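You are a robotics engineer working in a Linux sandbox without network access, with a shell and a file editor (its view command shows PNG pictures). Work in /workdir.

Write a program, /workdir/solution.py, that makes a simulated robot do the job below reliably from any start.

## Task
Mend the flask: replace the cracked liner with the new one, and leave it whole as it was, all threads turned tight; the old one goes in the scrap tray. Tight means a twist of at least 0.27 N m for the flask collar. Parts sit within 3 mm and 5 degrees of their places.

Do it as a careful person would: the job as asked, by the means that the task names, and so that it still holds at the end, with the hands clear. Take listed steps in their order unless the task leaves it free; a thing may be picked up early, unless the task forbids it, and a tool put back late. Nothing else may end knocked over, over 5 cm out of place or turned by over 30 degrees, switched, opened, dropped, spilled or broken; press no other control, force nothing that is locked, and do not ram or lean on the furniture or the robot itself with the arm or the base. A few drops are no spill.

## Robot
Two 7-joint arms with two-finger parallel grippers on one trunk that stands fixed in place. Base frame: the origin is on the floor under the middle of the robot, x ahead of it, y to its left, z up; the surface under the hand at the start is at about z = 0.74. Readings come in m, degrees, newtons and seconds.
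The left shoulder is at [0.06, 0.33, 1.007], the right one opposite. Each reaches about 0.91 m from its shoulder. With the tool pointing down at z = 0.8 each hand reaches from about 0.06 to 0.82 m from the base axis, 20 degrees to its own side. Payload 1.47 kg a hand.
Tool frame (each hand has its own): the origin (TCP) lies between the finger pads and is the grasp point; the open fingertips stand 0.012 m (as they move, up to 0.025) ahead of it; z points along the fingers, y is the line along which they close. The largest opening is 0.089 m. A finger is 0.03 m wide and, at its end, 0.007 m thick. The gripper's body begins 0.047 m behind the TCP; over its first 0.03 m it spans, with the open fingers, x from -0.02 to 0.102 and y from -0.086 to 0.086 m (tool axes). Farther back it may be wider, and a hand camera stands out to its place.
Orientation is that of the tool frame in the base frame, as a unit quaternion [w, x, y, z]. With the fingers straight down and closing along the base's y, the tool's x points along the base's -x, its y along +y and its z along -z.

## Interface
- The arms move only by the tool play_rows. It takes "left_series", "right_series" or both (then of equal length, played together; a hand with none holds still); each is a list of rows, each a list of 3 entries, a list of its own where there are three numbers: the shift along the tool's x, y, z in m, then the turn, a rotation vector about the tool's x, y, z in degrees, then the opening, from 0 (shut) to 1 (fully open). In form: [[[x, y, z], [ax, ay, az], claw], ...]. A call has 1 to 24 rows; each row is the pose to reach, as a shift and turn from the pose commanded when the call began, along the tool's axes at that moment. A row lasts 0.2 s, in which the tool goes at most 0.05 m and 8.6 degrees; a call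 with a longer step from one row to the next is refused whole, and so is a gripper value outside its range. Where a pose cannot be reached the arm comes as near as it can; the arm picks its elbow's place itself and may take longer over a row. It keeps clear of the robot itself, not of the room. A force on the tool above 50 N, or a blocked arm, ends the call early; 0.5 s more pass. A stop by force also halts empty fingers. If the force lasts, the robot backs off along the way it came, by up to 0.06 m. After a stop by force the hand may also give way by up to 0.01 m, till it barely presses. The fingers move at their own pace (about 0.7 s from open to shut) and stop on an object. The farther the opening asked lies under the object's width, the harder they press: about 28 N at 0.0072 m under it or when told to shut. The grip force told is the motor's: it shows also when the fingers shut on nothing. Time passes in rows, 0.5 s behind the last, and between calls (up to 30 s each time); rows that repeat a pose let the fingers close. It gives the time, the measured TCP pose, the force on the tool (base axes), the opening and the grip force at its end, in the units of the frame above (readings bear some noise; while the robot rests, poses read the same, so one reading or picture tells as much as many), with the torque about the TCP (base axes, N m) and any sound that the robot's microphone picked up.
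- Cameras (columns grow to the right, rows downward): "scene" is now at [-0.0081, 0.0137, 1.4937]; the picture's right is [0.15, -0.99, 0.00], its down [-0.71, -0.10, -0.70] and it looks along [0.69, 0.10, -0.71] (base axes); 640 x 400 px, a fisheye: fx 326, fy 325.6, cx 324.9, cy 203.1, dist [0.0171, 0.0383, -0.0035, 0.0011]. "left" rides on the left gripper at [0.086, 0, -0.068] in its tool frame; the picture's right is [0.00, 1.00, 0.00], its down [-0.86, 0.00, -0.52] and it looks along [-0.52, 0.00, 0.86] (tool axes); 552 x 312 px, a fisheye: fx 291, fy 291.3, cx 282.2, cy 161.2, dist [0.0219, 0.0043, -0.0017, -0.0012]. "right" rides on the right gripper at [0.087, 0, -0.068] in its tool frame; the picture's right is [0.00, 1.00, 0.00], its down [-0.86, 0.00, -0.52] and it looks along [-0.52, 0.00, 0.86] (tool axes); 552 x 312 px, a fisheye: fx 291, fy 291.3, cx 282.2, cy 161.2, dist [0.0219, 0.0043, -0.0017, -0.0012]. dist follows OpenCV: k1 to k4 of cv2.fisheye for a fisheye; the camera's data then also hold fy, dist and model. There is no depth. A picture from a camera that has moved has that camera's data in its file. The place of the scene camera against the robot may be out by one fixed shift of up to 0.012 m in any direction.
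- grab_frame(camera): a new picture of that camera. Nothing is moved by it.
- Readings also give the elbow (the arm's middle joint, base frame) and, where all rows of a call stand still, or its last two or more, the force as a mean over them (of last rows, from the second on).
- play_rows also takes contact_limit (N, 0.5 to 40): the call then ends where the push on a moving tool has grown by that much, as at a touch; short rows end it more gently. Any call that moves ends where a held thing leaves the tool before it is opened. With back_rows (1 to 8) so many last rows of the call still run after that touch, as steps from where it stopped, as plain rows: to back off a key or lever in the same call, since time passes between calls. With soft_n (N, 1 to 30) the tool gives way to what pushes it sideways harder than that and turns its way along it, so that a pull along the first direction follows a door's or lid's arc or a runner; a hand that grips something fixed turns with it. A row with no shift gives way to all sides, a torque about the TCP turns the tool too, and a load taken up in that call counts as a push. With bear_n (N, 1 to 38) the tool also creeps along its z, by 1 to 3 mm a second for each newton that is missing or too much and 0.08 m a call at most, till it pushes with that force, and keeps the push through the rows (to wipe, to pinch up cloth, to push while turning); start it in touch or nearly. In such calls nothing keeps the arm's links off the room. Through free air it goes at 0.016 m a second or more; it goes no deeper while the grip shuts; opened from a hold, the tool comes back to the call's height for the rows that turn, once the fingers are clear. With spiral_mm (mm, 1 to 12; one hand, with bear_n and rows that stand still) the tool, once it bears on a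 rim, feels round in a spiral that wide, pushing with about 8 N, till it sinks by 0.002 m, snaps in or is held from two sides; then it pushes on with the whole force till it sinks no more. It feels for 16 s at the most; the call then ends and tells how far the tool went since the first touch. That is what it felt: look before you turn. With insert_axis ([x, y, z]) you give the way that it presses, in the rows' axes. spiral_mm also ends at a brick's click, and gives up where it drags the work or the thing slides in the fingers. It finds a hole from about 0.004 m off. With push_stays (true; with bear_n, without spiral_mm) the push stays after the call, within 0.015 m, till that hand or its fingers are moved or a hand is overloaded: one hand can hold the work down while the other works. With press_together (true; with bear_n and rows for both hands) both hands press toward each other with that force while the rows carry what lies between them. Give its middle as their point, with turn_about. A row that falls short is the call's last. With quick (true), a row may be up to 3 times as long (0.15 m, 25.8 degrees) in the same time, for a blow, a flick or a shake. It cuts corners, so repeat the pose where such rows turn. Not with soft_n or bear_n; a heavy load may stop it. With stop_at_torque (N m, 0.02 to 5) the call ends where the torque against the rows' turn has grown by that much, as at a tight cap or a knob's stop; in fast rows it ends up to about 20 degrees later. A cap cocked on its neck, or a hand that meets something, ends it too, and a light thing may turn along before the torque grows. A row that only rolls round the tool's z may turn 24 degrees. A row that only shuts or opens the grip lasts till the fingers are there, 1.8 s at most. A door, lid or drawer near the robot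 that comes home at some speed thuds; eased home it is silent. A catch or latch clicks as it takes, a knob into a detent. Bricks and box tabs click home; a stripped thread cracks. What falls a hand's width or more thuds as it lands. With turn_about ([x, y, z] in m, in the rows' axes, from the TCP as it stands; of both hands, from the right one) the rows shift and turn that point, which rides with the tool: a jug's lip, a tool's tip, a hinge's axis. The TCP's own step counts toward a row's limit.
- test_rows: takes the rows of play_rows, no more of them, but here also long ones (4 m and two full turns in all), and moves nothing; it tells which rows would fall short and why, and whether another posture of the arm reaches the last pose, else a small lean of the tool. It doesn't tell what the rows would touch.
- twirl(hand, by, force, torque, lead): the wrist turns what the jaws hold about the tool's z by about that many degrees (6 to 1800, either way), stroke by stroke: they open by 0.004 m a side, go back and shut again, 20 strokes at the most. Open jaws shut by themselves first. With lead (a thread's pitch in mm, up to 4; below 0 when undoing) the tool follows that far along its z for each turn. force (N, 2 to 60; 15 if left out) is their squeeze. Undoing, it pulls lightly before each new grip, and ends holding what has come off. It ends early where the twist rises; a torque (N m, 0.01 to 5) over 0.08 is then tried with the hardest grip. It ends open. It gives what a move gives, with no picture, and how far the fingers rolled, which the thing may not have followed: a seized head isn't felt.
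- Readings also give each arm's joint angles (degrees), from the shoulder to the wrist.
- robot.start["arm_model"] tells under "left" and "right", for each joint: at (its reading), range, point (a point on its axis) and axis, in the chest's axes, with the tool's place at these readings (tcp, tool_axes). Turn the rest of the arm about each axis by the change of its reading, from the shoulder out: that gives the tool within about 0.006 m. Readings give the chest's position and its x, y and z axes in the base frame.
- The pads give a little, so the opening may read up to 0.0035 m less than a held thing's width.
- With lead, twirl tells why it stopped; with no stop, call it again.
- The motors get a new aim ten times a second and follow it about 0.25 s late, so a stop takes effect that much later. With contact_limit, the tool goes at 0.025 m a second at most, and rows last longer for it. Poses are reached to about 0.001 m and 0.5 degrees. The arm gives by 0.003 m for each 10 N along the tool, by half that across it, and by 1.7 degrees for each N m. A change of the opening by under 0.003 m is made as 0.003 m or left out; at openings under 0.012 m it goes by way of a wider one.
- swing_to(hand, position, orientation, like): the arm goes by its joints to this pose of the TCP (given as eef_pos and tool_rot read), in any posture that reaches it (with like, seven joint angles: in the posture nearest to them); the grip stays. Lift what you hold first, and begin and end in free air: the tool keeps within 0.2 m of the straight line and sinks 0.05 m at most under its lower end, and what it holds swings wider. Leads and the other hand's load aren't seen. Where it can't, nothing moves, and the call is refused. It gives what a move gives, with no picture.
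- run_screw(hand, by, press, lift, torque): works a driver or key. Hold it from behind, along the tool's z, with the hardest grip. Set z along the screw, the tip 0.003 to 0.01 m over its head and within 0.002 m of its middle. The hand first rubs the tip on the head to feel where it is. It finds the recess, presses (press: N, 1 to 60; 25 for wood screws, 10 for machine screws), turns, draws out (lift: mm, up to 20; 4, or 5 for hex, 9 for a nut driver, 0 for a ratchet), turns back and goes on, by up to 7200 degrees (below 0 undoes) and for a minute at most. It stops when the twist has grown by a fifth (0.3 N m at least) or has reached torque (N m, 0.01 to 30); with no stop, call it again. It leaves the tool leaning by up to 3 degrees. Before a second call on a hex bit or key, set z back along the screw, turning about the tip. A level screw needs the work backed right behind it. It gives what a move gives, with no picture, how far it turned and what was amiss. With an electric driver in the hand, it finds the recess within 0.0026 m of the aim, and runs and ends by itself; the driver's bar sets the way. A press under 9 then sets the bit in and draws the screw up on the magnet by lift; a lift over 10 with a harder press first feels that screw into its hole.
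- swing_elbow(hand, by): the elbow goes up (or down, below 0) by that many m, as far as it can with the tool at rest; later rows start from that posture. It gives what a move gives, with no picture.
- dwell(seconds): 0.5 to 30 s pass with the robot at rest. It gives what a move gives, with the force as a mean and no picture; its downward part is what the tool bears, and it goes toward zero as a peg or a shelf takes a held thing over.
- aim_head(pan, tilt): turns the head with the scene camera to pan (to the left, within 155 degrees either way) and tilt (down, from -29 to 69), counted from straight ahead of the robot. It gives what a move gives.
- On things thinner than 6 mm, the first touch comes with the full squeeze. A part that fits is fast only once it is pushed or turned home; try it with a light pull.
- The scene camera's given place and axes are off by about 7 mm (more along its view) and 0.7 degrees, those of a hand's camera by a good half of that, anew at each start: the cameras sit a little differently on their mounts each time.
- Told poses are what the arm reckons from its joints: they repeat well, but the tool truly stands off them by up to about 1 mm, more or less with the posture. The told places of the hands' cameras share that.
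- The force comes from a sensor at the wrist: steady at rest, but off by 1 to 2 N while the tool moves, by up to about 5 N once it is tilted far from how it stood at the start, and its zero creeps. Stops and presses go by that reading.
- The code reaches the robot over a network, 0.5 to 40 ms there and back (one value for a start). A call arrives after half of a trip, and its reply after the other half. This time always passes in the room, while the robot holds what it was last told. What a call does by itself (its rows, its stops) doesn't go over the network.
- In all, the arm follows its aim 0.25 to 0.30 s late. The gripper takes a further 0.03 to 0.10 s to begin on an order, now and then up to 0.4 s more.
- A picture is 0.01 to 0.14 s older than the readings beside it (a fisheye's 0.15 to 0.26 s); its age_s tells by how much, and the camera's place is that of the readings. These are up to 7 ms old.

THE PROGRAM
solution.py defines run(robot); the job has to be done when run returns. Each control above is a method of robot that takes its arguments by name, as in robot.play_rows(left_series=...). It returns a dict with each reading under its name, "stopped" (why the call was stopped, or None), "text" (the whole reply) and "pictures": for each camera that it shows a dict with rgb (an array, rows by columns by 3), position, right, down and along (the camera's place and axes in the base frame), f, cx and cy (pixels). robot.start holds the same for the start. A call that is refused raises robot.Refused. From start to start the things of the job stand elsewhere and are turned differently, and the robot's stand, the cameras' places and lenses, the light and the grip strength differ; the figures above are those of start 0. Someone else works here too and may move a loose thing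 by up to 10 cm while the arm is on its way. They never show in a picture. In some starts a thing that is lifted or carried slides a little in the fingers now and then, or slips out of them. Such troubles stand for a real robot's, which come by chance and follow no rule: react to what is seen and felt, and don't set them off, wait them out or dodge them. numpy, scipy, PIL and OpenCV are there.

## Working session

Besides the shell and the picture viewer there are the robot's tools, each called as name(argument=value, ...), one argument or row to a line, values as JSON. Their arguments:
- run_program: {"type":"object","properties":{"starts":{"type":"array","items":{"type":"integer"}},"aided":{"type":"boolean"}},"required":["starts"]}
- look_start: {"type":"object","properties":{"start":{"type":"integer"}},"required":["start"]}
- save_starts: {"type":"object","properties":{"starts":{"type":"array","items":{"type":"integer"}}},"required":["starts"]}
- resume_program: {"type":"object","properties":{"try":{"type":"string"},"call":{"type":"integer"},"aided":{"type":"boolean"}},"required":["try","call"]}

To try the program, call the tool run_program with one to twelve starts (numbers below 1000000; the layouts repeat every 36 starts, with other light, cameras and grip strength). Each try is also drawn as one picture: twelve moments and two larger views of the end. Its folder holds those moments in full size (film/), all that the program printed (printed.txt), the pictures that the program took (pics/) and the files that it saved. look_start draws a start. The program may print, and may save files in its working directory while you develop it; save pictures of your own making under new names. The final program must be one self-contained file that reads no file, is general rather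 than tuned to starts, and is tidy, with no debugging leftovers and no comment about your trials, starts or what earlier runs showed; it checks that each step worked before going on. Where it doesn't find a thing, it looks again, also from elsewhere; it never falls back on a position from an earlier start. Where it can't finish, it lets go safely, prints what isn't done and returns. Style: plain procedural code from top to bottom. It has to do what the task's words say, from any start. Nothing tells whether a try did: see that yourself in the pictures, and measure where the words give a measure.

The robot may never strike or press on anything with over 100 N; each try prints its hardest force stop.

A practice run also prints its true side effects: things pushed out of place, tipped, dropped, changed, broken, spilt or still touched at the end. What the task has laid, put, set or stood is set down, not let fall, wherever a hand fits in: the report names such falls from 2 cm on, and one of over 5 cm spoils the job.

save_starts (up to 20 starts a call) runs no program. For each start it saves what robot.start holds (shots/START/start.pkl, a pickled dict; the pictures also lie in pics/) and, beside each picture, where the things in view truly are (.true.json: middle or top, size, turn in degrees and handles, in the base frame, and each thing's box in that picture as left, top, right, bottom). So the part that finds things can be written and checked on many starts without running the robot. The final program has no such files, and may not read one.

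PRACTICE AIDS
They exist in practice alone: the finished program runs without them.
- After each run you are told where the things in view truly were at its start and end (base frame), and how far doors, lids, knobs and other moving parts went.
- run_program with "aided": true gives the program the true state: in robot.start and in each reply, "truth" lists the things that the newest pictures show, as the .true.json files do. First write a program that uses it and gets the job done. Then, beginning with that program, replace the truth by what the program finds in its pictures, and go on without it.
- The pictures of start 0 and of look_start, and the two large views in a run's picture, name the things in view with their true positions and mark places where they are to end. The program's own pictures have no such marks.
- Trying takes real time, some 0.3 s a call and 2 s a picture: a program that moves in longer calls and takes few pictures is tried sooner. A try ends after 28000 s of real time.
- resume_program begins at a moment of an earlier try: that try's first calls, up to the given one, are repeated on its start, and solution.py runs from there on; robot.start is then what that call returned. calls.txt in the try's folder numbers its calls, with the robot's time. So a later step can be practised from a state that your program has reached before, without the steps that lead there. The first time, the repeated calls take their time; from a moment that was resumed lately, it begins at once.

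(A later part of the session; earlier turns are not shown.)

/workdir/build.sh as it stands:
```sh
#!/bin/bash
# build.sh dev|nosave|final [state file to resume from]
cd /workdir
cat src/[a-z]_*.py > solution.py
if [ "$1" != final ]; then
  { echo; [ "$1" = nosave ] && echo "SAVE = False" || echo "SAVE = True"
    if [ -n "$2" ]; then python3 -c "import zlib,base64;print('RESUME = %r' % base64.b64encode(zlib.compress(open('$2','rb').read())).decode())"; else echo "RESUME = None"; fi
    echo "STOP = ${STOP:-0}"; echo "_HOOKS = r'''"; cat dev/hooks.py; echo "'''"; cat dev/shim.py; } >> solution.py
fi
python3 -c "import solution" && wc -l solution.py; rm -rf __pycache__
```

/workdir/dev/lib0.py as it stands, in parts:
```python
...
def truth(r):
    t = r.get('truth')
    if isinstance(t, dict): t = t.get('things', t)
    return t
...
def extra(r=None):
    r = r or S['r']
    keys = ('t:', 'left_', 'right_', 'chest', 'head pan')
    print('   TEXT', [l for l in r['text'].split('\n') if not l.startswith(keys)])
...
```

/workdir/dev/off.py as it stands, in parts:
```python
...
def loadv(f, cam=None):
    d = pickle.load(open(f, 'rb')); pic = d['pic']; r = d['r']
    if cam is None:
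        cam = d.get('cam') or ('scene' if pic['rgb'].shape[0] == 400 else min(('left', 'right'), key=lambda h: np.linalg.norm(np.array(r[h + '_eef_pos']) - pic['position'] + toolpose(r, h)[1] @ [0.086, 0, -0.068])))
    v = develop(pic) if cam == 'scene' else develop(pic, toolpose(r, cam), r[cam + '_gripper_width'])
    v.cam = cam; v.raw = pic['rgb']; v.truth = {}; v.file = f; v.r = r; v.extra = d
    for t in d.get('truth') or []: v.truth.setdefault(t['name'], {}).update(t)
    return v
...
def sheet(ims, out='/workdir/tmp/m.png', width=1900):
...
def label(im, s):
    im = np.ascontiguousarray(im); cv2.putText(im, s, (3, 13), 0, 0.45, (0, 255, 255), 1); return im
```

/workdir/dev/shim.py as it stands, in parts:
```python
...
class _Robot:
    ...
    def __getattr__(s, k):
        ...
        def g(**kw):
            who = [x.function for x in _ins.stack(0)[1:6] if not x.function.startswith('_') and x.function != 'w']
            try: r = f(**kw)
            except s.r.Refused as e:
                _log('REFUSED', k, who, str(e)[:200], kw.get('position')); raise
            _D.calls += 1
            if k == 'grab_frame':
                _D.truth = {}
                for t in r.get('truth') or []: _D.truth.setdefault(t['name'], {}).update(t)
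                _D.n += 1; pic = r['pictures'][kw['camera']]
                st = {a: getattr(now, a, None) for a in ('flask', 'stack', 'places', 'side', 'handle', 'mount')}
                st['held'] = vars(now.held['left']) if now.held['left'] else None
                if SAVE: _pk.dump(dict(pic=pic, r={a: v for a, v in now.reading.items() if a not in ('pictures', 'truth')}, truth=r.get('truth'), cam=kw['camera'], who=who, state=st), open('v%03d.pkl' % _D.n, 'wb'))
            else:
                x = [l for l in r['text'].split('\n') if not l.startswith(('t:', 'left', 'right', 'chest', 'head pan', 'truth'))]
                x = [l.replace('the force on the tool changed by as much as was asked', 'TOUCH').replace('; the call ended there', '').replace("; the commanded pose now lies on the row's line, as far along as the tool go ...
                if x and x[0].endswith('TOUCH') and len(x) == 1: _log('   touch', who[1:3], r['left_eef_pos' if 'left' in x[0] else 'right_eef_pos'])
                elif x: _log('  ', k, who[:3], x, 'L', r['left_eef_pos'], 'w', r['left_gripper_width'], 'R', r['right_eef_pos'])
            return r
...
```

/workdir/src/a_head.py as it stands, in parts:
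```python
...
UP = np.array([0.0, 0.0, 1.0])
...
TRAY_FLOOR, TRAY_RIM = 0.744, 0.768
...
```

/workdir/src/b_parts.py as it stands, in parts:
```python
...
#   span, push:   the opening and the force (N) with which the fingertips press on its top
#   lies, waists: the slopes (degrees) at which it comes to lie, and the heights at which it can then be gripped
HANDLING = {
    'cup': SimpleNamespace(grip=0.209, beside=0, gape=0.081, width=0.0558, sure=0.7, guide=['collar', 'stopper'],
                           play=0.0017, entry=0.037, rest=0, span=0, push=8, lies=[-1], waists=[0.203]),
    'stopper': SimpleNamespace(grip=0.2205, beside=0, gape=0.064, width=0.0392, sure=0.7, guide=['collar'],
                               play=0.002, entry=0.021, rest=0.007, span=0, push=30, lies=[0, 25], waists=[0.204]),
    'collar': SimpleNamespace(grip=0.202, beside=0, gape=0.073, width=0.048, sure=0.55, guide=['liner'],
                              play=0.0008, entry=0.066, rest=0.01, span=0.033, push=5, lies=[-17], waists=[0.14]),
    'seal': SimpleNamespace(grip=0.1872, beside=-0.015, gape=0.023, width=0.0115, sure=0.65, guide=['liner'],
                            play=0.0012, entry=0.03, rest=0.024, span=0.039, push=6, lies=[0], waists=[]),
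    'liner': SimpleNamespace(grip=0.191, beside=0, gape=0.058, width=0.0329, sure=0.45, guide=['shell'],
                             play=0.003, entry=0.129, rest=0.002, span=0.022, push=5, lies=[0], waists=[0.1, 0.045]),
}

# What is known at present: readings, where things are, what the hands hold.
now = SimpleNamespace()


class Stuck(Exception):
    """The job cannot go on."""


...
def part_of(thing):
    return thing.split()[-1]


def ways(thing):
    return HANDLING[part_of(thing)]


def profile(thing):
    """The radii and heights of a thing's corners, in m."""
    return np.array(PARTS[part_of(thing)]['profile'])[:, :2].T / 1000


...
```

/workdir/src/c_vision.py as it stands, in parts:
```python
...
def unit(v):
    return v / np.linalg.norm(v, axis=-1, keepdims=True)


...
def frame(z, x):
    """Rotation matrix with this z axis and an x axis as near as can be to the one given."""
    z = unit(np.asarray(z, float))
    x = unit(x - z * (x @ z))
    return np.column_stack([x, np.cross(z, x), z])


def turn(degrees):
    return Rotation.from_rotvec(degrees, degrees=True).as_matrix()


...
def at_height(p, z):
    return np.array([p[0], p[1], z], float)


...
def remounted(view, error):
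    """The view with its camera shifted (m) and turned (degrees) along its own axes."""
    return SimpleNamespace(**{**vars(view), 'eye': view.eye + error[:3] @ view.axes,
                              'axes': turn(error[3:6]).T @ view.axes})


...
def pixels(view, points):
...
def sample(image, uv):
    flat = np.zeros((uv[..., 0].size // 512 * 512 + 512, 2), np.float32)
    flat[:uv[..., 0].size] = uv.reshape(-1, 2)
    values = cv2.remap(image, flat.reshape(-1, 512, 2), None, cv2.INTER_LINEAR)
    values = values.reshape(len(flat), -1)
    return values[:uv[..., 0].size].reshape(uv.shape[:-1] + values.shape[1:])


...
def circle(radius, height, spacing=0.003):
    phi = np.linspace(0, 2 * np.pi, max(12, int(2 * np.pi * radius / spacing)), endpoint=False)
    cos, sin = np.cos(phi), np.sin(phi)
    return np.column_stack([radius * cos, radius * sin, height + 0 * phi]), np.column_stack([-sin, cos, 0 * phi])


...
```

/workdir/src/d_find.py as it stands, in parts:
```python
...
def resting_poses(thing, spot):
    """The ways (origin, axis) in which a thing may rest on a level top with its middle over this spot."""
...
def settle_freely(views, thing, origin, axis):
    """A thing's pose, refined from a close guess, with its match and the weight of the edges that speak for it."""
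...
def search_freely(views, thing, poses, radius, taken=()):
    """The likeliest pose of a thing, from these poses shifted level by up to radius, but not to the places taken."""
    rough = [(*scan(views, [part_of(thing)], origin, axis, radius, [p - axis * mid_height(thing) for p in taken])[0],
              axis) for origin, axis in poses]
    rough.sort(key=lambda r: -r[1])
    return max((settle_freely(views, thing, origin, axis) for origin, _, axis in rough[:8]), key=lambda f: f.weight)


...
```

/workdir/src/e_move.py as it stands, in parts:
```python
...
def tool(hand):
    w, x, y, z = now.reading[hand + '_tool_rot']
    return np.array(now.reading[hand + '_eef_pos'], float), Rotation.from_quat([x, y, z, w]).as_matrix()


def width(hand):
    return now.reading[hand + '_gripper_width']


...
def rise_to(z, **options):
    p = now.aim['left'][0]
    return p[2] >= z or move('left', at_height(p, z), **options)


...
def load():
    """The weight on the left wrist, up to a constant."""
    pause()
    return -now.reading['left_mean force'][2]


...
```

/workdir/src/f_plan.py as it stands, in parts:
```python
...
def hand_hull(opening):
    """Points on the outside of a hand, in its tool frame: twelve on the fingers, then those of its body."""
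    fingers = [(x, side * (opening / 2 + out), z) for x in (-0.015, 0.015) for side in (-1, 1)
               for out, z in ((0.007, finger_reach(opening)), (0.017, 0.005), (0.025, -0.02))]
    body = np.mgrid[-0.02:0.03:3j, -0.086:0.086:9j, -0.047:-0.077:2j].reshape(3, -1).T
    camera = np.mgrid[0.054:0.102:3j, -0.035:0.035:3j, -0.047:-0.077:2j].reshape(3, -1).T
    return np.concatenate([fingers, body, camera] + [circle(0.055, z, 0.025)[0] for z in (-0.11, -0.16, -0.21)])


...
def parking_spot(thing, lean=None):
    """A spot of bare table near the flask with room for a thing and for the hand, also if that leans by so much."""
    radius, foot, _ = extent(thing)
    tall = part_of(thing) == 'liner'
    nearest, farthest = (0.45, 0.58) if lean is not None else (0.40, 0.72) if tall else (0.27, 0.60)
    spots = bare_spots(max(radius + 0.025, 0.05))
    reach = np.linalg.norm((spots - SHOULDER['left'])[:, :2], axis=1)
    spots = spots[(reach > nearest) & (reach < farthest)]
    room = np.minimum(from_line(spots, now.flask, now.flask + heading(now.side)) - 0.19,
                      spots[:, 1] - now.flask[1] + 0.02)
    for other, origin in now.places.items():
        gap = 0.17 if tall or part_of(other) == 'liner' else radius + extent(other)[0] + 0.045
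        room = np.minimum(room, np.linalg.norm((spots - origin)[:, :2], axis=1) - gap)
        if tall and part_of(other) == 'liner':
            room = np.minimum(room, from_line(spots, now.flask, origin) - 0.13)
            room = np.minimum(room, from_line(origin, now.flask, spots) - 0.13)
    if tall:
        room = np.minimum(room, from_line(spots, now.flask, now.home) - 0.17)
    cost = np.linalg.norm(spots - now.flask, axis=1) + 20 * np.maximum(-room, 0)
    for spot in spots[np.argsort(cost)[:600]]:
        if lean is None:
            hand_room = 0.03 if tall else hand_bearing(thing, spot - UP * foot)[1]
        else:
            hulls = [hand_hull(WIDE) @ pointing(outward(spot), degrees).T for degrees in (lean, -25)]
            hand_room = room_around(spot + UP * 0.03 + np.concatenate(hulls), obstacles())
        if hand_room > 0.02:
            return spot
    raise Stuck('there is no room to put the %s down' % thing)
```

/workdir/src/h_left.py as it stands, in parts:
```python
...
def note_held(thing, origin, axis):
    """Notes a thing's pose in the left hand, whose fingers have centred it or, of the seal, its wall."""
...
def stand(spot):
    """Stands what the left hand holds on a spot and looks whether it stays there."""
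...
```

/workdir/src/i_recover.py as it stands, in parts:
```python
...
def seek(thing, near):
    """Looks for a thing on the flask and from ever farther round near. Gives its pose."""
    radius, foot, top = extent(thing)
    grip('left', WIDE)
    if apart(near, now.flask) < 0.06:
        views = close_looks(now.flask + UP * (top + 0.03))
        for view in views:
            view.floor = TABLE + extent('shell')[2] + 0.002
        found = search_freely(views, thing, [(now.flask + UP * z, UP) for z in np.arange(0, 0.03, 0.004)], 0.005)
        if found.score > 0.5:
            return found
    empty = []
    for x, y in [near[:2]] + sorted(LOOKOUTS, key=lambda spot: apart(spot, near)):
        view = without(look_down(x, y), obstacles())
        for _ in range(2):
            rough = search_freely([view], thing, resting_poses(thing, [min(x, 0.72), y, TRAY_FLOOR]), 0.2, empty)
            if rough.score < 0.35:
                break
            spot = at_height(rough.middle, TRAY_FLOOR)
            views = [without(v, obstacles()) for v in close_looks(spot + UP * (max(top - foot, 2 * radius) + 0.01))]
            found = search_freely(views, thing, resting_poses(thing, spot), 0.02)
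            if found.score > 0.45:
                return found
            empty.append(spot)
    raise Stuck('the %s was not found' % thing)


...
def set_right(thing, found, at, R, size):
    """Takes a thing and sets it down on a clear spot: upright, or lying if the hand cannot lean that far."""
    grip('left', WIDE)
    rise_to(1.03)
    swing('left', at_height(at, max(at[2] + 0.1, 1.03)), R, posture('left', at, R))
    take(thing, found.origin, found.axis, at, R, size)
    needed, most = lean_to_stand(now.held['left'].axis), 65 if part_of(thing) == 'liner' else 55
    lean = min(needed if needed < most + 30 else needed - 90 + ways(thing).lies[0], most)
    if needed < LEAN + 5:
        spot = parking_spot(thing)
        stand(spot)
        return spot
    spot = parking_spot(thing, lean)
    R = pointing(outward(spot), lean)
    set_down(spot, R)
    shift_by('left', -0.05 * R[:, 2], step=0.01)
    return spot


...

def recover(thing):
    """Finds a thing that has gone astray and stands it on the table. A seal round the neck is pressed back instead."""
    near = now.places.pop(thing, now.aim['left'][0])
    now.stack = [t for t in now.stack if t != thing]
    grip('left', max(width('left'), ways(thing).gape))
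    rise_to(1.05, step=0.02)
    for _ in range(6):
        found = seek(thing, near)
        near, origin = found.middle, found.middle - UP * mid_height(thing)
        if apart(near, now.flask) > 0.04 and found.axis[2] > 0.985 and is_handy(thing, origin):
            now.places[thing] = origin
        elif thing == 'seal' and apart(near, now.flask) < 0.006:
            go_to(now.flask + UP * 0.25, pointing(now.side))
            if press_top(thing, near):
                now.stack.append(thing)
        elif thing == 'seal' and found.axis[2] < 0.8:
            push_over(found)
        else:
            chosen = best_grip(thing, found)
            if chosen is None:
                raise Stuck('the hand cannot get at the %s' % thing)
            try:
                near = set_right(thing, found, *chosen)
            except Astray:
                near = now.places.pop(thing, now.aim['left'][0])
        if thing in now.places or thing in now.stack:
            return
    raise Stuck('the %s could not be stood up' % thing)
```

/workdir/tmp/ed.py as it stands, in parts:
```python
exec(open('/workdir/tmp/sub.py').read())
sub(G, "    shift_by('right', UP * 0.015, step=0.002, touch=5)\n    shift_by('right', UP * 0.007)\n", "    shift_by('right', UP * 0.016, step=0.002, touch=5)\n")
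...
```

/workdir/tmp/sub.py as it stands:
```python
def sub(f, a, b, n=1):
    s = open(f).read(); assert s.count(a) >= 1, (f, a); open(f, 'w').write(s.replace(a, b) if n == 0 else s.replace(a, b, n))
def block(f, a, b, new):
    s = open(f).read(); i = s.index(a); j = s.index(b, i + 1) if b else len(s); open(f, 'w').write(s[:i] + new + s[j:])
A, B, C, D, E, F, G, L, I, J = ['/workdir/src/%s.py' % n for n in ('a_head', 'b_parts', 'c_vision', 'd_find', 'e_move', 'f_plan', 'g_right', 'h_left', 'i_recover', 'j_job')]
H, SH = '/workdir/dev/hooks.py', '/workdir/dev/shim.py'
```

```bash
cd /workdir && cat > tmp/cups.py <<'E'
exec(open('dev/off.py').read())
ims=[]
for n in list(range(30,58)):
    v=loadv('runs/049_start16/v%03d.pkl'%n)
    t=v.truth.get('flask cup',{})
    c=np.array(t.get('centre',[0.4624,0.6071,0.763]))
    uv=pixels(v,c[None])[0]; d=np.linalg.norm(c-v.eye); r=int(0.05/d*291)
    im=np.pad(v.raw[:,:,::-1],((200,200),(200,200),(0,0)))[int(uv[1])+200-r:int(uv[1])+200+r,int(uv[0])+200-r:int(uv[0])+200+r]
    ims.append(label(cv2.resize(im,(230,230),interpolation=cv2.INTER_CUBIC),'%d t%s'%(n,t.get('tilt'))))
sheet(ims,width=1850)
E
python3 tmp/cups.py; sed -n '/#531/,/#594/p' runs/049_start16/log.txt | sed -e "s/  */ /g; s/hardest press[^]]*//" | cut -c1-260
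```

```text
 1010 #531 free v63 stopper 3 [0.6241 0.7038 0.7573] elev 25 brg -147 score 0.87 w 114 true [0.624, 0.704, 0.758] 65
 1010 #532 play_rows ['move', 'rise_to'] ['] L [0.6101, 0.6938, 1.03] w 0.0888 R [0.4268, 0.1495, 0.8199]
 1016 #532 swing False left [ -9. 40. -44. 60. 28. 82. 107.]
 1016 #533 play_rows ['grip', 'take'] ['] L [0.61, 0.694, 1.0299] w 0.0639 R [0.4268, 0.1495, 0.8199]
 1017 #534 play_rows ['move', 'go_to', 'take'] ['] L [0.6146, 0.6966, 0.8301] w 0.0639 R [0.4266, 0.1495, 0.8199]
 1021 #535 play_rows ['move', 'go_to', 'take'] ['] L [0.6137, 0.6988, 0.8294] w 0.0639 R [0.4267, 0.1496, 0.8199]
 1022 #536 play_rows ['move', 'rise_to', 'go_to'] ['] L [0.613, 0.6969, 0.8494] w 0.0639 R [0.4268, 0.1496, 0.8199]
 1023 #536 swing False left [-33. 72. -16. 23. 23. 99. 27.]
 1023 #536 !! FAILED Stuck('the left hand could not get to where it was needed')
 1023 #536 == EXP collar None 0 75 0.86 1
 1023 #537 play_rows ['grip', 'locate', 'fetch'] ['] L [0.613, 0.6972, 0.8497] w 0.0729 R [0.4268, 0.1496, 0.8199]
 1024 #538 play_rows ['move', 'rise_to', 'go_to'] ['] L [0.6122, 0.6964, 0.8623] w 0.0729 R [0.4268, 0.1496, 0.8199]
 1025 #539 swing_to ['swing', 'go_to', 'locate'] ['] L [0.3016, 0.4547, 1.0305] w 0.0729 R [0.4268, 0.1495, 0.8199]
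 1028 #540 play_rows ['move', 'go_to', 'locate'] ['] L [0.3018, 0.455, 0.9808] w 0.0729 R [0.4268, 0.1496, 0.8199]
 1029 #541 dwell ['pause', 'look', 'see_standing'] ['] L [0.3017, 0.4549, 0.981] w 0.0729 R [0.4268, 0.1495, 0.8199]
 1030 #542 search v64 collar 1 0.13 [0.3028 0.4551 0.618 ] score 0.78 err [-0.2 -0.9 -0. ] tilt 0 see_standing
 1030 #543 play_rows ['move', 'go_to', 'locate'] ['] L [0.3028, 0.4546, 0.8811] w 0.0729 R [0.4267, 0.1496, 0.8199]
 1033 #544 dwell ['pause', 'look', 'see_standing'] ['] L [0.3027, 0.4546, 0.8813] w 0.0729 R [0.4267, 0.1496, 0.8199]
 1034 #545 search v65 collar 1 0.01 [0.303 0.455 0.618] score 0.75 err [ 0. -1. -0.] tilt 0 see_standing
 1034 #546 play_rows ['grip', 'take', 'take_standing'] ['] L [0.3027, 0.4546, 0.8813] w 0.0729 R [0.4267, 0.1496, 0.8199]
 1035 #547 play_rows ['move', 'go_to', 'take'] ['] L [0.3031, 0.4547, 0.8703] w 0.0729 R [0.4267, 0.1496, 0.8199]
 1036 #548 play_rows ['move', 'take', 'take_standing'] ['] L [0.3034, 0.4545, 0.8202] w 0.0729 R [0.4267, 0.1496, 0.8199]
 1039 #549 play_rows ['grip', 'take', 'take_standing'] ['] L [0.3035, 0.4545, 0.8204] w 0.0477 R [0.4267, 0.1496, 0.8199]
 1040 #549 took collar 0.0477 [-26. -24. -1. 167. -1. 36. -89.] [-0.4, 0.0, 0.5]
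 1040 #550 play_rows ['move', 'shift_by', 'take'] ['] L [0.3023, 0.4545, 0.8316] w 0.0477 R [0.4267, 0.1496, 0.8199]
 1043 #551 play_rows ['move', 'shift_by', 'take'] ['] L [0.3023, 0.4549, 0.8415] w 0.0477 R [0.4267, 0.1495, 0.8199]
 1044 #552 play_rows ['move', 'rise_to', 'go_to'] ['] L [0.3023, 0.4549, 0.8808] w 0.0477 R [0.4267, 0.1495, 0.8199]
 1045 #553 play_rows ['move', 'go_to', 'run'] ['] L [0.3499, 0.5122, 0.9036] w 0.0477 R [0.4267, 0.1495, 0.8199]
 1047 #554 play_rows ['move', 'go_to', 'run'] ['] L [0.3968, 0.5677, 0.9252] w 0.0477 R [0.4266, 0.1495, 0.8199]
 1048 #555 play_rows ['move', 'go_to', 'run'] ['] L [0.4436, 0.6234, 0.926] w 0.0477 R [0.4267, 0.1496, 0.8199]
 1051 #556 play_rows ['move', 'go_to', 'run'] ['] L [0.4444, 0.6239, 0.8605] w 0.0477 R [0.4267, 0.1495, 0.8199]
 1053 #557 play_rows ['grip', 'release', 'run'] ['] L [0.4441, 0.6249, 0.8609] w 0.0888 R [0.4267, 0.1495, 0.8199]
 1055 #558 dwell ['pause', 'run', 'run'] ['] L [0.4441, 0.6248, 0.8609] w 0.0888 R [0.4267, 0.1496, 0.8199]
 1056 #559 play_rows ['grip', 'seek'] ['] L [0.4441, 0.6248, 0.8609] w 0.0888 R [0.4267, 0.1496, 0.8199]
 1056 #560 play_rows ['move', 'rise_to', 'look_down'] ['] L [0.444, 0.6235, 1.08] w 0.0888 R [0.4268, 0.1497, 0.8199]
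 1059 #561 swing_to ['swing', 'look_down', 'seek'] ['] L [0.404, 0.624, 1.1296] w 0.0888 R [0.4269, 0.1497, 0.8199]
 1062 #562 dwell ['pause', 'look', 'look_down'] ['] L [0.404, 0.6238, 1.1299] w 0.0888 R [0.4269, 0.1497, 0.8199]
 1063 #563 free v66 collar 1 [0.3325 0.7177 0.7712] elev -17 brg -87 score 0.64 w 70 true [0.331, 0.719, 0.774] 108
 1063 #564 swing_to ['swing', 'go_to', 'close_looks'] ['] L [0.3329, 0.7179, 1.0297] w 0.0888 R [0.4266, 0.1496, 0.8199]
 1076 #565 play_rows ['move', 'go_to', 'close_looks'] ['] L [0.333, 0.7174, 0.9497] w 0.0888 R [0.4267, 0.1496, 0.8199]
 1077 #566 dwell ['pause', 'look', 'close_looks'] ['] L [0.3328, 0.7174, 0.9498] w 0.0888 R [0.4267, 0.1496, 0.8199]
 1078 #568 play_rows ['move', 'go_to', 'close_looks'] ['] L [0.3327, 0.7175, 0.9499] w 0.0888 R [0.4267, 0.1496, 0.8199]
 1080 #569 play_rows ['move', 'go_to', 'close_looks'] ['] L [0.3325, 0.7176, 0.9499] w 0.0888 R [0.4267, 0.1496, 0.8199]
 1083 #570 play_rows ['move', 'go_to', 'close_looks'] ['] L [0.3329, 0.718, 0.9113] w 0.0888 R [0.4268, 0.1497, 0.8199]
 1084 #571 dwell ['pause', 'look', 'close_looks'] ['] L [0.3327, 0.7178, 0.9113] w 0.0888 R [0.4267, 0.1496, 0.8199]
 1085 #573 play_rows ['move', 'rise_to', 'go_to'] ['] L [0.3324, 0.7172, 0.9499] w 0.0888 R [0.4268, 0.1496, 0.8199]
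 1086 #574 play_rows ['move', 'go_to', 'close_looks'] ['] L [0.3323, 0.7174, 0.9502] w 0.0888 R [0.4267, 0.1496, 0.8199]
 1088 #575 play_rows ['move', 'go_to', 'close_looks'] ['] L [0.3332, 0.7176, 0.9502] w 0.0888 R [0.4268, 0.1496, 0.8199]
 1090 #576 play_rows ['move', 'go_to', 'close_looks'] ['] L [0.3331, 0.7176, 0.9502] w 0.0888 R [0.4268, 0.1496, 0.8199]
 1091 #577 dwell ['pause', 'look', 'close_looks'] ['] L [0.3331, 0.7176, 0.9502] w 0.0888 R [0.4267, 0.1496, 0.8199]
 1092 #578 free v69 collar 3 [0.3308 0.717 0.772 ] elev -16 brg -87 score 0.61 w 155 true [0.331, 0.719, 0.774] 108
 1092 #579 play_rows ['move', 'rise_to'] ['] L [0.3328, 0.7172, 1.0294] w 0.0888 R [0.4268, 0.1497, 0.8199]
 1096 #580 swing_to ['swing'] ['] L [0.3305, 0.7375, 1.0301] w 0.0888 R [0.4266, 0.1495, 0.8199]
 1099 #581 play_rows ['grip', 'take'] ['] L [0.3295, 0.7373, 1.0297] w 0.0888 R [0.4266, 0.1495, 0.8199]
 1100 #582 play_rows ['move', 'go_to', 'take'] ['] L [0.3301, 0.738, 0.8362] w 0.0888 R [0.4267, 0.1495, 0.8199]
 1102 #583 play_rows ['move', 'take'] ['] L [0.3299, 0.7375, 0.7863] w 0.0888 R [0.4267, 0.1496, 0.8199]
 1105 #584 play_rows ['grip', 'take'] ['] L [0.3299, 0.7376, 0.7868] w 0.0828 R [0.4267, 0.1496, 0.8199]
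 1106 #584 took collar 0.0828 [-60. 30. -1. 106. 12. 62. 24.] [-0.2, 0.3, 0.2]
 1106 #585 play_rows ['move', 'shift_by', 'take'] ['] L [0.3298, 0.7373, 0.7986] w 0.0828 R [0.4267, 0.1496, 0.8199]
 1108 #586 play_rows ['move', 'shift_by', 'take'] ['] L [0.3297, 0.7375, 0.8085] w 0.0828 R [0.4267, 0.1496, 0.8199]
 1109 #587 play_rows ['move', 'rise_to', 'go_to'] ['] L [0.3296, 0.7374, 0.9925] w 0.0828 R [0.4267, 0.1496, 0.8199]
 1112 #588 play_rows ['move', 'go_to', 'set_down'] ['] L [0.3653, 0.6977, 0.9917] w 0.0828 R [0.4269, 0.1497, 0.8199]
 1113 #589 play_rows ['move', 'go_to', 'set_down'] ['] L [0.4009, 0.6576, 0.9793] w 0.0828 R [0.4269, 0.1497, 0.8199]
 1115 #590 play_rows ['move', 'go_to', 'set_down'] ['] L [0.4366, 0.6174, 0.9197] w 0.0828 R [0.4265, 0.1495, 0.8199]
 1116 #591 play_rows ['move', 'go_to', 'set_down'] ['] L [0.4399, 0.6218, 0.8414] w 0.0828 R [0.4265, 0.1493, 0.8199]
 1118 #592 play_rows ['move', 'set_down'] ['] L [0.4397, 0.6219, 0.8403] w 0.0831 R [0.4267, 0.1496, 0.8199]
 1119 #593 play_rows ['move', 'set_down'] ['] L [0.4398, 0.6221, 0.8401] w 0.0831 R [0.4267, 0.1496, 0.8199]
 1120 #593 !! FAILED Stuck('something is in the way of the collar')
 1120 #594 play_rows ['grip', 'release', 'run'] ['] L [0.4398, 0.6221, 0.8401] w 0.0888 R [0.4267, 0.1496, 0.8199]
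```

View /workdir/tmp/m.png

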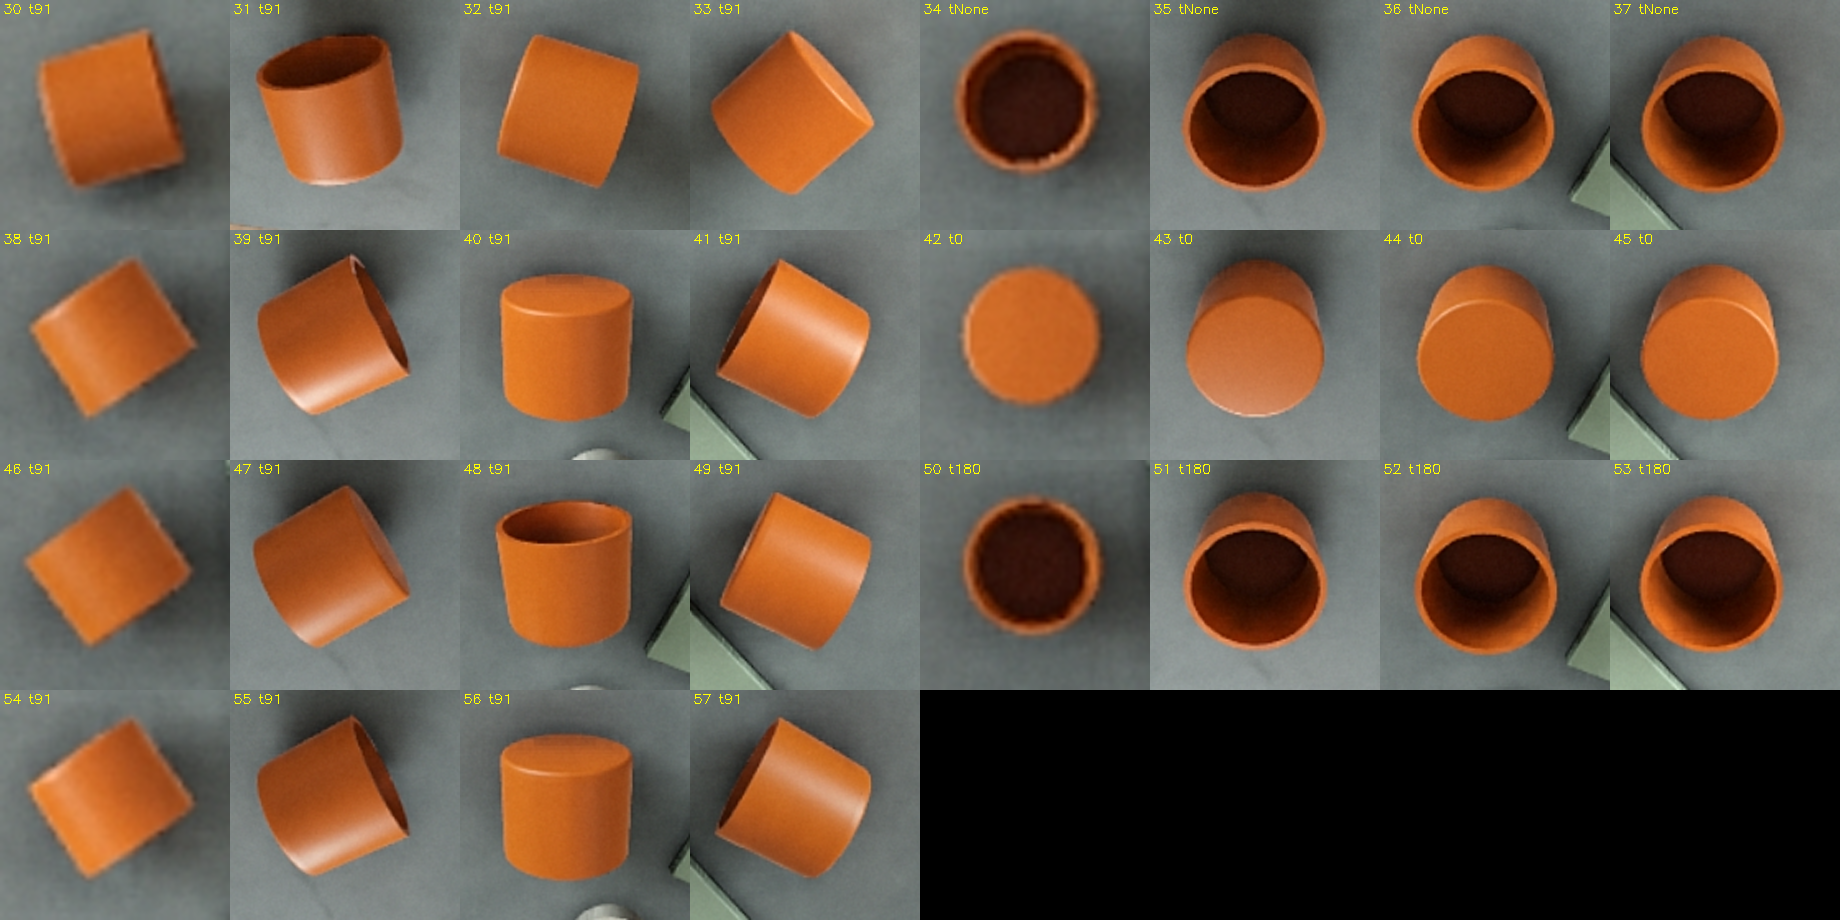

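```bash
cd /workdir && sed -n '/#531/,/#537/p' runs/049_start16/log.txt | sed -e "s/  */ /g" | cut -c1-420; echo; sed -n '/#275/,/#279/p' runs/049_start16/log.txt | sed -e "s/  */ /g" | cut -c1-520; echo; grep -n "leant\|blocked" runs/049_start16/log.txt | sed -e "s/  */ /g" | cut -c1-100 | head -5; python3 - <<'E'
import pickle,numpy as np
s=pickle.load(open('runs/049_start16/state_219.pkl','rb'))
print(s['now']['places'], s['now']['flask'])
m=s['start']['arm_model']['left']
for k in m: print(k, np.round(m[k],3).tolist())
E
```

```text
 1010 #531 free v63 stopper 3 [0.6241 0.7038 0.7573] elev 25 brg -147 score 0.87 w 114 true [0.624, 0.704, 0.758] 65
 1010 #532 play_rows ['move', 'rise_to'] ['hardest press of base, trunk or arm so far: 57 N', 'stops so far: 2'] L [0.6101, 0.6938, 1.03] w 0.0888 R [0.4268, 0.1495, 0.8199]
 1016 #532 swing False left [ -9. 40. -44. 60. 28. 82. 107.]
 1016 #533 play_rows ['grip', 'take'] ['hardest press of base, trunk or arm so far: 57 N', 'stops so far: 2'] L [0.61, 0.694, 1.0299] w 0.0639 R [0.4268, 0.1495, 0.8199]
 1017 #534 play_rows ['move', 'go_to', 'take'] ['hardest press of base, trunk or arm so far: 57 N', 'stops so far: 2'] L [0.6146, 0.6966, 0.8301] w 0.0639 R [0.4266, 0.1495, 0.8199]
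 1021 #535 play_rows ['move', 'go_to', 'take'] ['hardest press of base, trunk or arm so far: 57 N', 'stops so far: 2'] L [0.6137, 0.6988, 0.8294] w 0.0639 R [0.4267, 0.1496, 0.8199]
 1022 #536 play_rows ['move', 'rise_to', 'go_to'] ['hardest press of base, trunk or arm so far: 57 N', 'stops so far: 2'] L [0.613, 0.6969, 0.8494] w 0.0639 R [0.4268, 0.1496, 0.8199]
 1023 #536 swing False left [-33. 72. -16. 23. 23. 99. 27.]
 1023 #536 !! FAILED Stuck('the left hand could not get to where it was needed')
 1023 #536 == EXP collar None 0 75 0.86 1
 1023 #537 play_rows ['grip', 'locate', 'fetch'] ['hardest press of base, trunk or arm so far: 57 N', 'stops so far: 2'] L [0.613, 0.6972, 0.8497] w 0.0729 R [0.4268, 0.1496, 0.8199]


8: 518 #276 play_rows ['move', 'set_down'] ['the left forearm leant on something, up to 54 N', 'hard
9: 522 #277 play_rows ['move', 'set_down'] ['the left forearm leant on something, up to 6 N', 'harde
190: 866 #452 play_rows ['move', 'set_down', 'set_right'] ['the left forearm leant on something, up 
191: 870 #453 play_rows ['move', 'set_down', 'set_right'] ['the left forearm leant on something, up 
{'new liner': array([0.55937481, 0.3883669 , 0.741     ]), 'cup': array([0.3415188 , 0.31927292, 0.564     ]), 'stopper': array([0.38877266, 0.39929971, 0.566     ]), 'collar': array([0.30100889, 0.4554429 , 0.618     ]), 'seal': array([0.38082616, 0.53519494, 0.582     ]), 'old liner': array([0.27479061, 0.66945641, 0.732     ])} [0.42966025 0.15242302 0.74      ]
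at [80.36, -50.12, -26.65, 109.53, -22.37, 115.46, -127.56]
range [[-175.0, 175.0], [-116.0, 118.0], [-175.0, 175.0], [-3.0, 181.0], [-175.0, 175.0], [-95.0, 178.0], [-175.0, 175.0]]
point [[0.06, 0.33, 0.0], [0.06, 0.33, 0.0], [0.022, 0.552, 0.188], [0.051, 0.526, 0.224], [0.244, 0.324, 0.436], [0.244, 0.324, 0.436], [0.29, 0.263, 0.34]]
axis [[0.0, 0.0, -1.0], [0.986, 0.168, 0.0], [0.128, -0.757, -0.641], [0.833, 0.433, -0.344], [-0.55, 0.715, -0.432], [0.793, 0.61, -0.001], [-0.001, 0.003, 1.0]]Traceback (most recent call last):
  File "<stdin>", line 5, in <module>
    return _wrapfunc(a, 'round', decimals=decimals, out=out)
    return _wrapit(obj, method, *args, **kwds)
    result = getattr(arr, method)(*args, **kwds)
numpy._core._exceptions._UFuncOutputCastingError: Cannot cast ufunc 'multiply' output from dtype('float64') to dtype('bool') with casting rule 'same_kind'
```

```bash
cd /workdir && sed -n '/#275/,/#279/p' runs/049_start16/log.txt | head -3; sed -n '7,11p;189,192p' runs/049_start16/log.txt | sed -e "s/  */ /g" | cut -c1-420; cat > tmp/q.py <<'E'
exec(open('dev/off.py').read())
exec(open('src/e_move.py').read())
s=pickle.load(open('runs/049_start16/state_219.pkl','rb'))
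m=s['start']['arm_model']['left']; st=s['start']
def chain(j):
    turns = turn(unit(np.array(m['axis'])) * (np.array(j,float) - np.array(m['at']))[:, None])
    p, R = np.array(st['chest position']), np.array(st['chest axes']).T; out=[]
    for point, Q in zip(np.array(m['point']), turns):
        out.append(p+R@point)
        p, R = p + R @ (point - Q @ point), R @ Q
    return np.array(out+[p+R@m['tcp']])
for j in ([-80,54,46,151,10,-70,-41],[12,55,-49,150,-13,-68,44],[-38,38,4,152,1,-64,-3]):
    print(chain(j)[[3,4,6,7]].round(3).tolist())
ims=[label(loadv('runs/049_start16/v%03d.pkl'%n).raw[:,:,::-1].copy(),str(n)) for n in (34,66,72)]
sheet(ims+[cv2.resize(cv2.imread('runs/049_start16/film.png'),None,fx=0.9,fy=0.9)],width=1700)
E
python3 tmp/q.py
```

```text
 506 #268 took cup 0.0561 [-21. 52. -10. 74. -15. 51. -92.] [-0.3, 0.2, 0.5]
 518 #276 play_rows ['move', 'set_down'] ['the left forearm leant on something, up to 54 N', 'hardest press of base, trunk or arm so far: 54 N', 'stops so far: 1', 'stopped in row 17 (left hand): the arm was blocked (forearm on something outside); the commanded pose is now the measured one'] L [0.455, 0.603, 0.7848] w 0.0561 R [0.4271, 0.1499, 0.8202]
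 522 #277 play_rows ['move', 'set_down'] ['the left forearm leant on something, up to 6 N', 'hardest press of base, trunk or arm so far: 54 N', 'stops so far: 1', 'stopped in row 9 (left hand): TOUCH'] L [0.455, 0.6031, 0.7722] w 0.0561 R [0.4271, 0.1498, 0.8202]
 524 #278 play_rows ['grip', 'release', 'set_down'] ['hardest press of base, trunk or arm so far: 54 N', 'stops so far: 1'] L [0.455, 0.6031, 0.7722] w 0.0807 R [0.4271, 0.1498, 0.8202]
 526 #278 set_down [0.455 0.6031 0.7722] [-80. 54. 46. 151. 10. -70. -41.]
 864 #451 play_rows ['move', 'go_to', 'set_down'] ['hardest press of base, trunk or arm so far: 54 N', 'stops so far: 1'] L [0.464, 0.6059, 0.806] w 0.0561 R [0.4269, 0.1496, 0.82]
 866 #452 play_rows ['move', 'set_down', 'set_right'] ['the left forearm leant on something, up to 57 N', 'hardest press of base, trunk or arm so far: 57 N', 'stops so far: 2', 'stopped in row 17 (left hand): the arm was blocked (forearm on something outside); the commanded pose is now the measured one'] L [0.4592, 0.6072, 0.7907] w 0.0561 R [0.427, 0.1497, 0.8199]
 870 #453 play_rows ['move', 'set_down', 'set_right'] ['the left forearm leant on something, up to 10 N', 'hardest press of base, trunk or arm so far: 57 N', 'stops so far: 2', 'stopped in row 9 (left hand): TOUCH'] L [0.4594, 0.6067, 0.7765] w 0.0561 R [0.4269, 0.1496, 0.8199]
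 873 #454 play_rows ['grip', 'release', 'set_down'] ['hardest press of base, trunk or arm so far: 57 N', 'stops so far: 2'] L [0.4594, 0.6066, 0.7765] w 0.0807 R [0.4269, 0.1496, 0.8199]
[[0.142, 0.578, 1.15], [0.288, 0.434, 0.864], [0.352, 0.539, 0.859], [0.454, 0.611, 0.776]]
[[0.322, 0.315, 1.147], [0.241, 0.516, 0.871], [0.362, 0.536, 0.86], [0.462, 0.606, 0.773]]
[[0.237, 0.464, 1.206], [0.26, 0.461, 0.855], [0.359, 0.533, 0.86], [0.46, 0.601, 0.772]]
```

View /workdir/tmp/m.png

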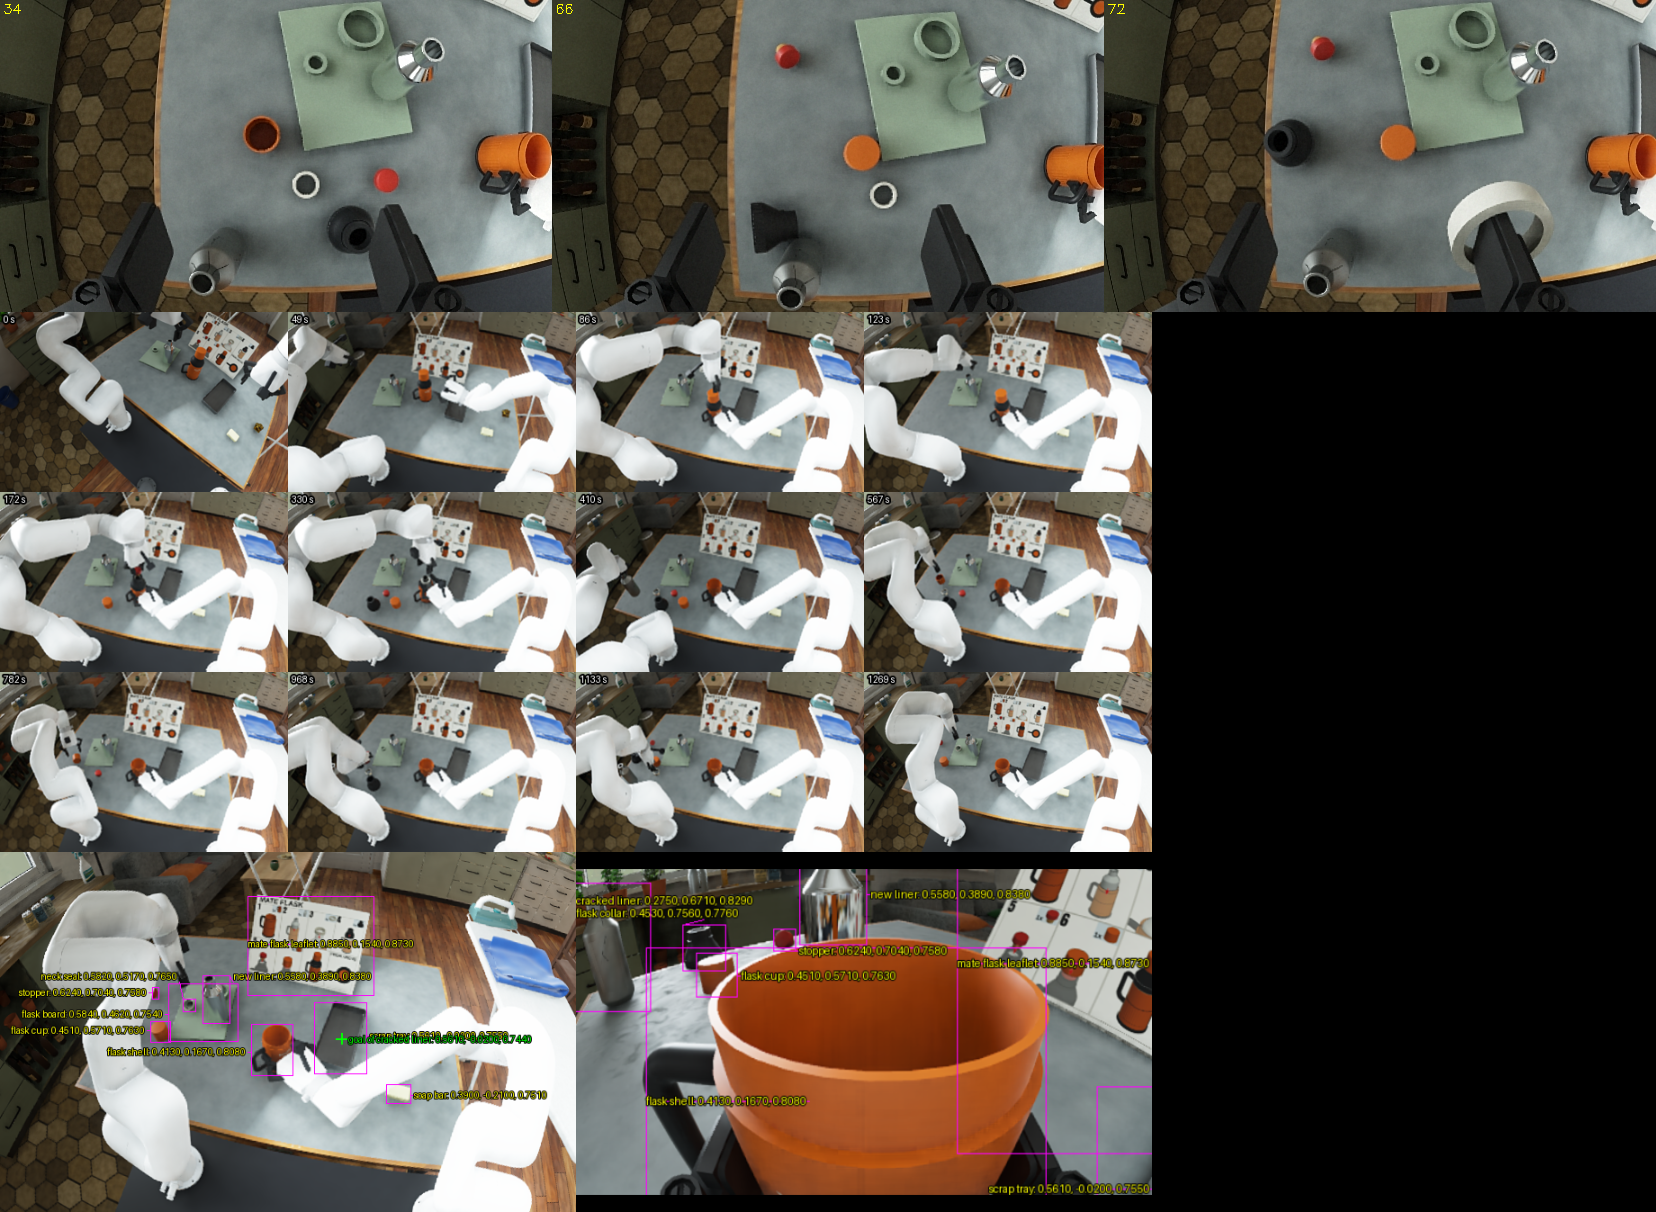

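```bash
cd /workdir && cat > tmp/e.py <<'E'
exec(open('tmp/sub.py').read())
block(B, "#   lies, waists:", "# What is known at present", '''#   lies, waists: the slopes (degrees) at which it comes to lie, and the heights at which it can then be gripped
#   lean:         how far the hand leans (degrees) to stand it up again
HANDLING = {
    'cup': SimpleNamespace(
        grip=0.209, beside=0, gape=0.081, width=0.0558, sure=0.7, guide=['collar', 'stopper'], play=0.0017,
        entry=0.037, rest=0, span=0, push=8, lies=[-1], waists=[0.203], lean=42),
    'stopper': SimpleNamespace(
        grip=0.2205, beside=0, gape=0.064, width=0.0392, sure=0.7, guide=['collar'], play=0.002,
        entry=0.021, rest=0.007, span=0, push=30, lies=[0, 25], waists=[0.204], lean=52),
    'collar': SimpleNamespace(
        grip=0.202, beside=0, gape=0.073, width=0.048, sure=0.42, guide=['liner'], play=0.0008,
        entry=0.066, rest=0.01, span=0.033, push=5, lies=[-17], waists=[0.14], lean=53),
    'seal': SimpleNamespace(
        grip=0.1872, beside=-0.015, gape=0.023, width=0.0115, sure=0.65, guide=['liner'], play=0.0012,
        entry=0.03, rest=0.024, span=0.039, push=6, lies=[0, 60], waists=[], lean=40),
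    'liner': SimpleNamespace(
        grip=0.191, beside=0, gape=0.058, width=0.0329, sure=0.45, guide=['shell'], play=0.003,
        entry=0.129, rest=0.002, span=0.022, push=5, lies=[0], waists=[0.1, 0.045], lean=65),
}

''')
sub(D, '''    return max((settle_freely(views, thing, origin, axis) for origin, _, axis in rough[:8]), key=lambda f: f.weight)
''', '''    found = max((settle_freely(views, thing, origin, axis) for origin, _, axis in rough[:8]), key=lambda f: f.weight)
    if thing == 'cup' and is_reversed(views, found):
        return settle_freely(views, thing, 2 * found.middle - found.origin, -found.axis)
    return found


def is_reversed(views, cup):
    """Whether the dark inside of the cup shows at the other end than its outline suggests."""
    basis, length = frame(cup.axis, np.array([0.9, 0.3, 0.2])), np.ptp(profile('cup')[1])
    doubt = 0
    for view in views:
        skin = sample(view.rgb, pixels(view, cup.middle + circle(0.026, 0)[0] @ basis.T))[:, 0]
        for sign in (-1, 1):
            end = cup.middle + sign * length / 2 * cup.axis
            inside = sample(view.rgb, pixels(view, end + circle(0.014, 0)[0] @ basis.T))[:, 0]
            facing = max(sign * unit(view.eye - end) @ cup.axis - 0.1, 0)
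            doubt += sign * facing * (0.72 - np.median(inside) / (np.percentile(skin, 80) + 1))
    return doubt > 0
''')
sub(F, '''    """Points on the outside of a hand, in its tool frame: twelve on the fingers, then those of its body."""''',
'''    """Points on the outside of a hand, in its tool frame: twelve on the fingers, then its body and the wrist's sweep."""''')
sub(F, '''    return np.concatenate([fingers, body, camera] + [circle(0.055, z, 0.025)[0] for z in (-0.11, -0.16, -0.21)])''',
'''    wrist = [circle(r, z, 0.03)[0] for r, z in ((0.055, -0.11), (0.055, -0.16), (0.09, -0.2), (0.135, -0.245))]
    return np.concatenate([fingers, body, camera] + wrist)''')
sub(F, "twelve on the fingers, then its body and the wrist's sweep", "twelve on the fingers, then its body and wrist")
sub(F, "(0.45, 0.58) if lean is not None", "(0.45, 0.66) if lean is not None")
sub(F, "        if hand_room > 0.02:", "        if hand_room > 0.015:")
sub(I, "            if found.score > 0.45:\n", "            if found.score > ways(thing).sure:\n")
sub(I, "65 if part_of(thing) == 'liner' else 55", "ways(thing).lean")
sub(I, '''    grip('left', max(width('left'), ways(thing).gape))
    rise_to(1.05, step=0.02)
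    for _ in range(6):
''', '''    grip('left', max(width('left'), ways(thing).gape))
    rise_to(1.05, step=0.02)
    for _ in range(7):
        if thing == 'seal' and strip_finger():
            continue
''')
sub(I, '''def recover(thing):''', '''def strip_finger():
    """Feels whether the seal hangs on a finger, and if so rubs it off on the table. Tells whether it did hang there."""
    grip('left', 0)
    if width('left') < 0.004:
        return False
    note_held('seal', tool('left')[0] - UP * ways('seal').grip, UP)
    try:
        stand(parking_spot('seal'))
    except Astray:
        pass
    now.places.pop('seal', None)
    return True


def recover(thing):''')
sub(SH, "if not l.startswith(('t:', 'left', 'right', 'chest', 'head pan', 'truth'))]", "if not l.startswith(('t:', 'left', 'right', 'chest', 'head pan', 'truth', 'hardest', 'stops so'))]")
E
python3 tmp/e.py && cat > tmp/q.py <<'E'
exec(open('dev/off.py').read())
for run,ns in (('049_start16',(31,35,39,43,47,51,55)),):
  for n in ns:
    vs=[loadv('runs/%s/v%03d.pkl'%(run,k)) for k in (n,n+1,n+2)]
    vs=[remounted(v,v.extra['state']['mount']['left']) for v in vs]
    t=vs[0].truth.get('flask cup',{}); c=np.array(t.get('centre',[0.4624,0.6071,0.763]))
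    f=search_freely(vs,'cup',resting_poses('cup',at_height(c,TRAY_FLOOR)),0.02)
    print(n,f.middle,f.axis.round(2),round(f.score,2),t.get('tilt'), is_reversed(vs,f))
E
python3 tmp/q.py; ls runs/048_start3/v09*.pkl
```

```text
31 [0.6365 0.6933 0.7679] [-0.25  0.97 -0.02] 0.96 91 False
35 [0.4624 0.6071 0.7627] [-0.  0. -1.] 0.94 None False
39 [0.4549 0.6091 0.7679] [ 0.83  0.56 -0.01] 0.9 91 False
43 [0.4666 0.6067 0.763 ] [-0.    0.01  1.  ] 0.97 0 False
47 [0.4651 0.6047 0.7677] [-0.81 -0.59 -0.02] 0.95 91 False
51 [0.4658 0.6039 0.7626] [-0. -0. -1.] 0.94 180 False
55 [0.4491 0.6115 0.7677] [ 0.82  0.57 -0.02] 0.91 91 False
runs/048_start3/v090.pkl
runs/048_start3/v091.pkl
runs/048_start3/v092.pkl
runs/048_start3/v093.pkl
runs/048_start3/v094.pkl
```

```bash
cd /workdir && python3 - <<'E'
exec(open('tmp/sub.py').read())
sub(I, """        if thing == 'seal' and strip_finger():
            continue
""", """        if thing == 'seal' and strip_finger():
            near = now.aim['left'][0]
            continue
""")
E
./build.sh dev; df -h /workdir | tail -1; du -sh runs
```

```text
1677 solution.py
/dev/vda        252G  3.6G   78G   5% /
2.1G	runs
```

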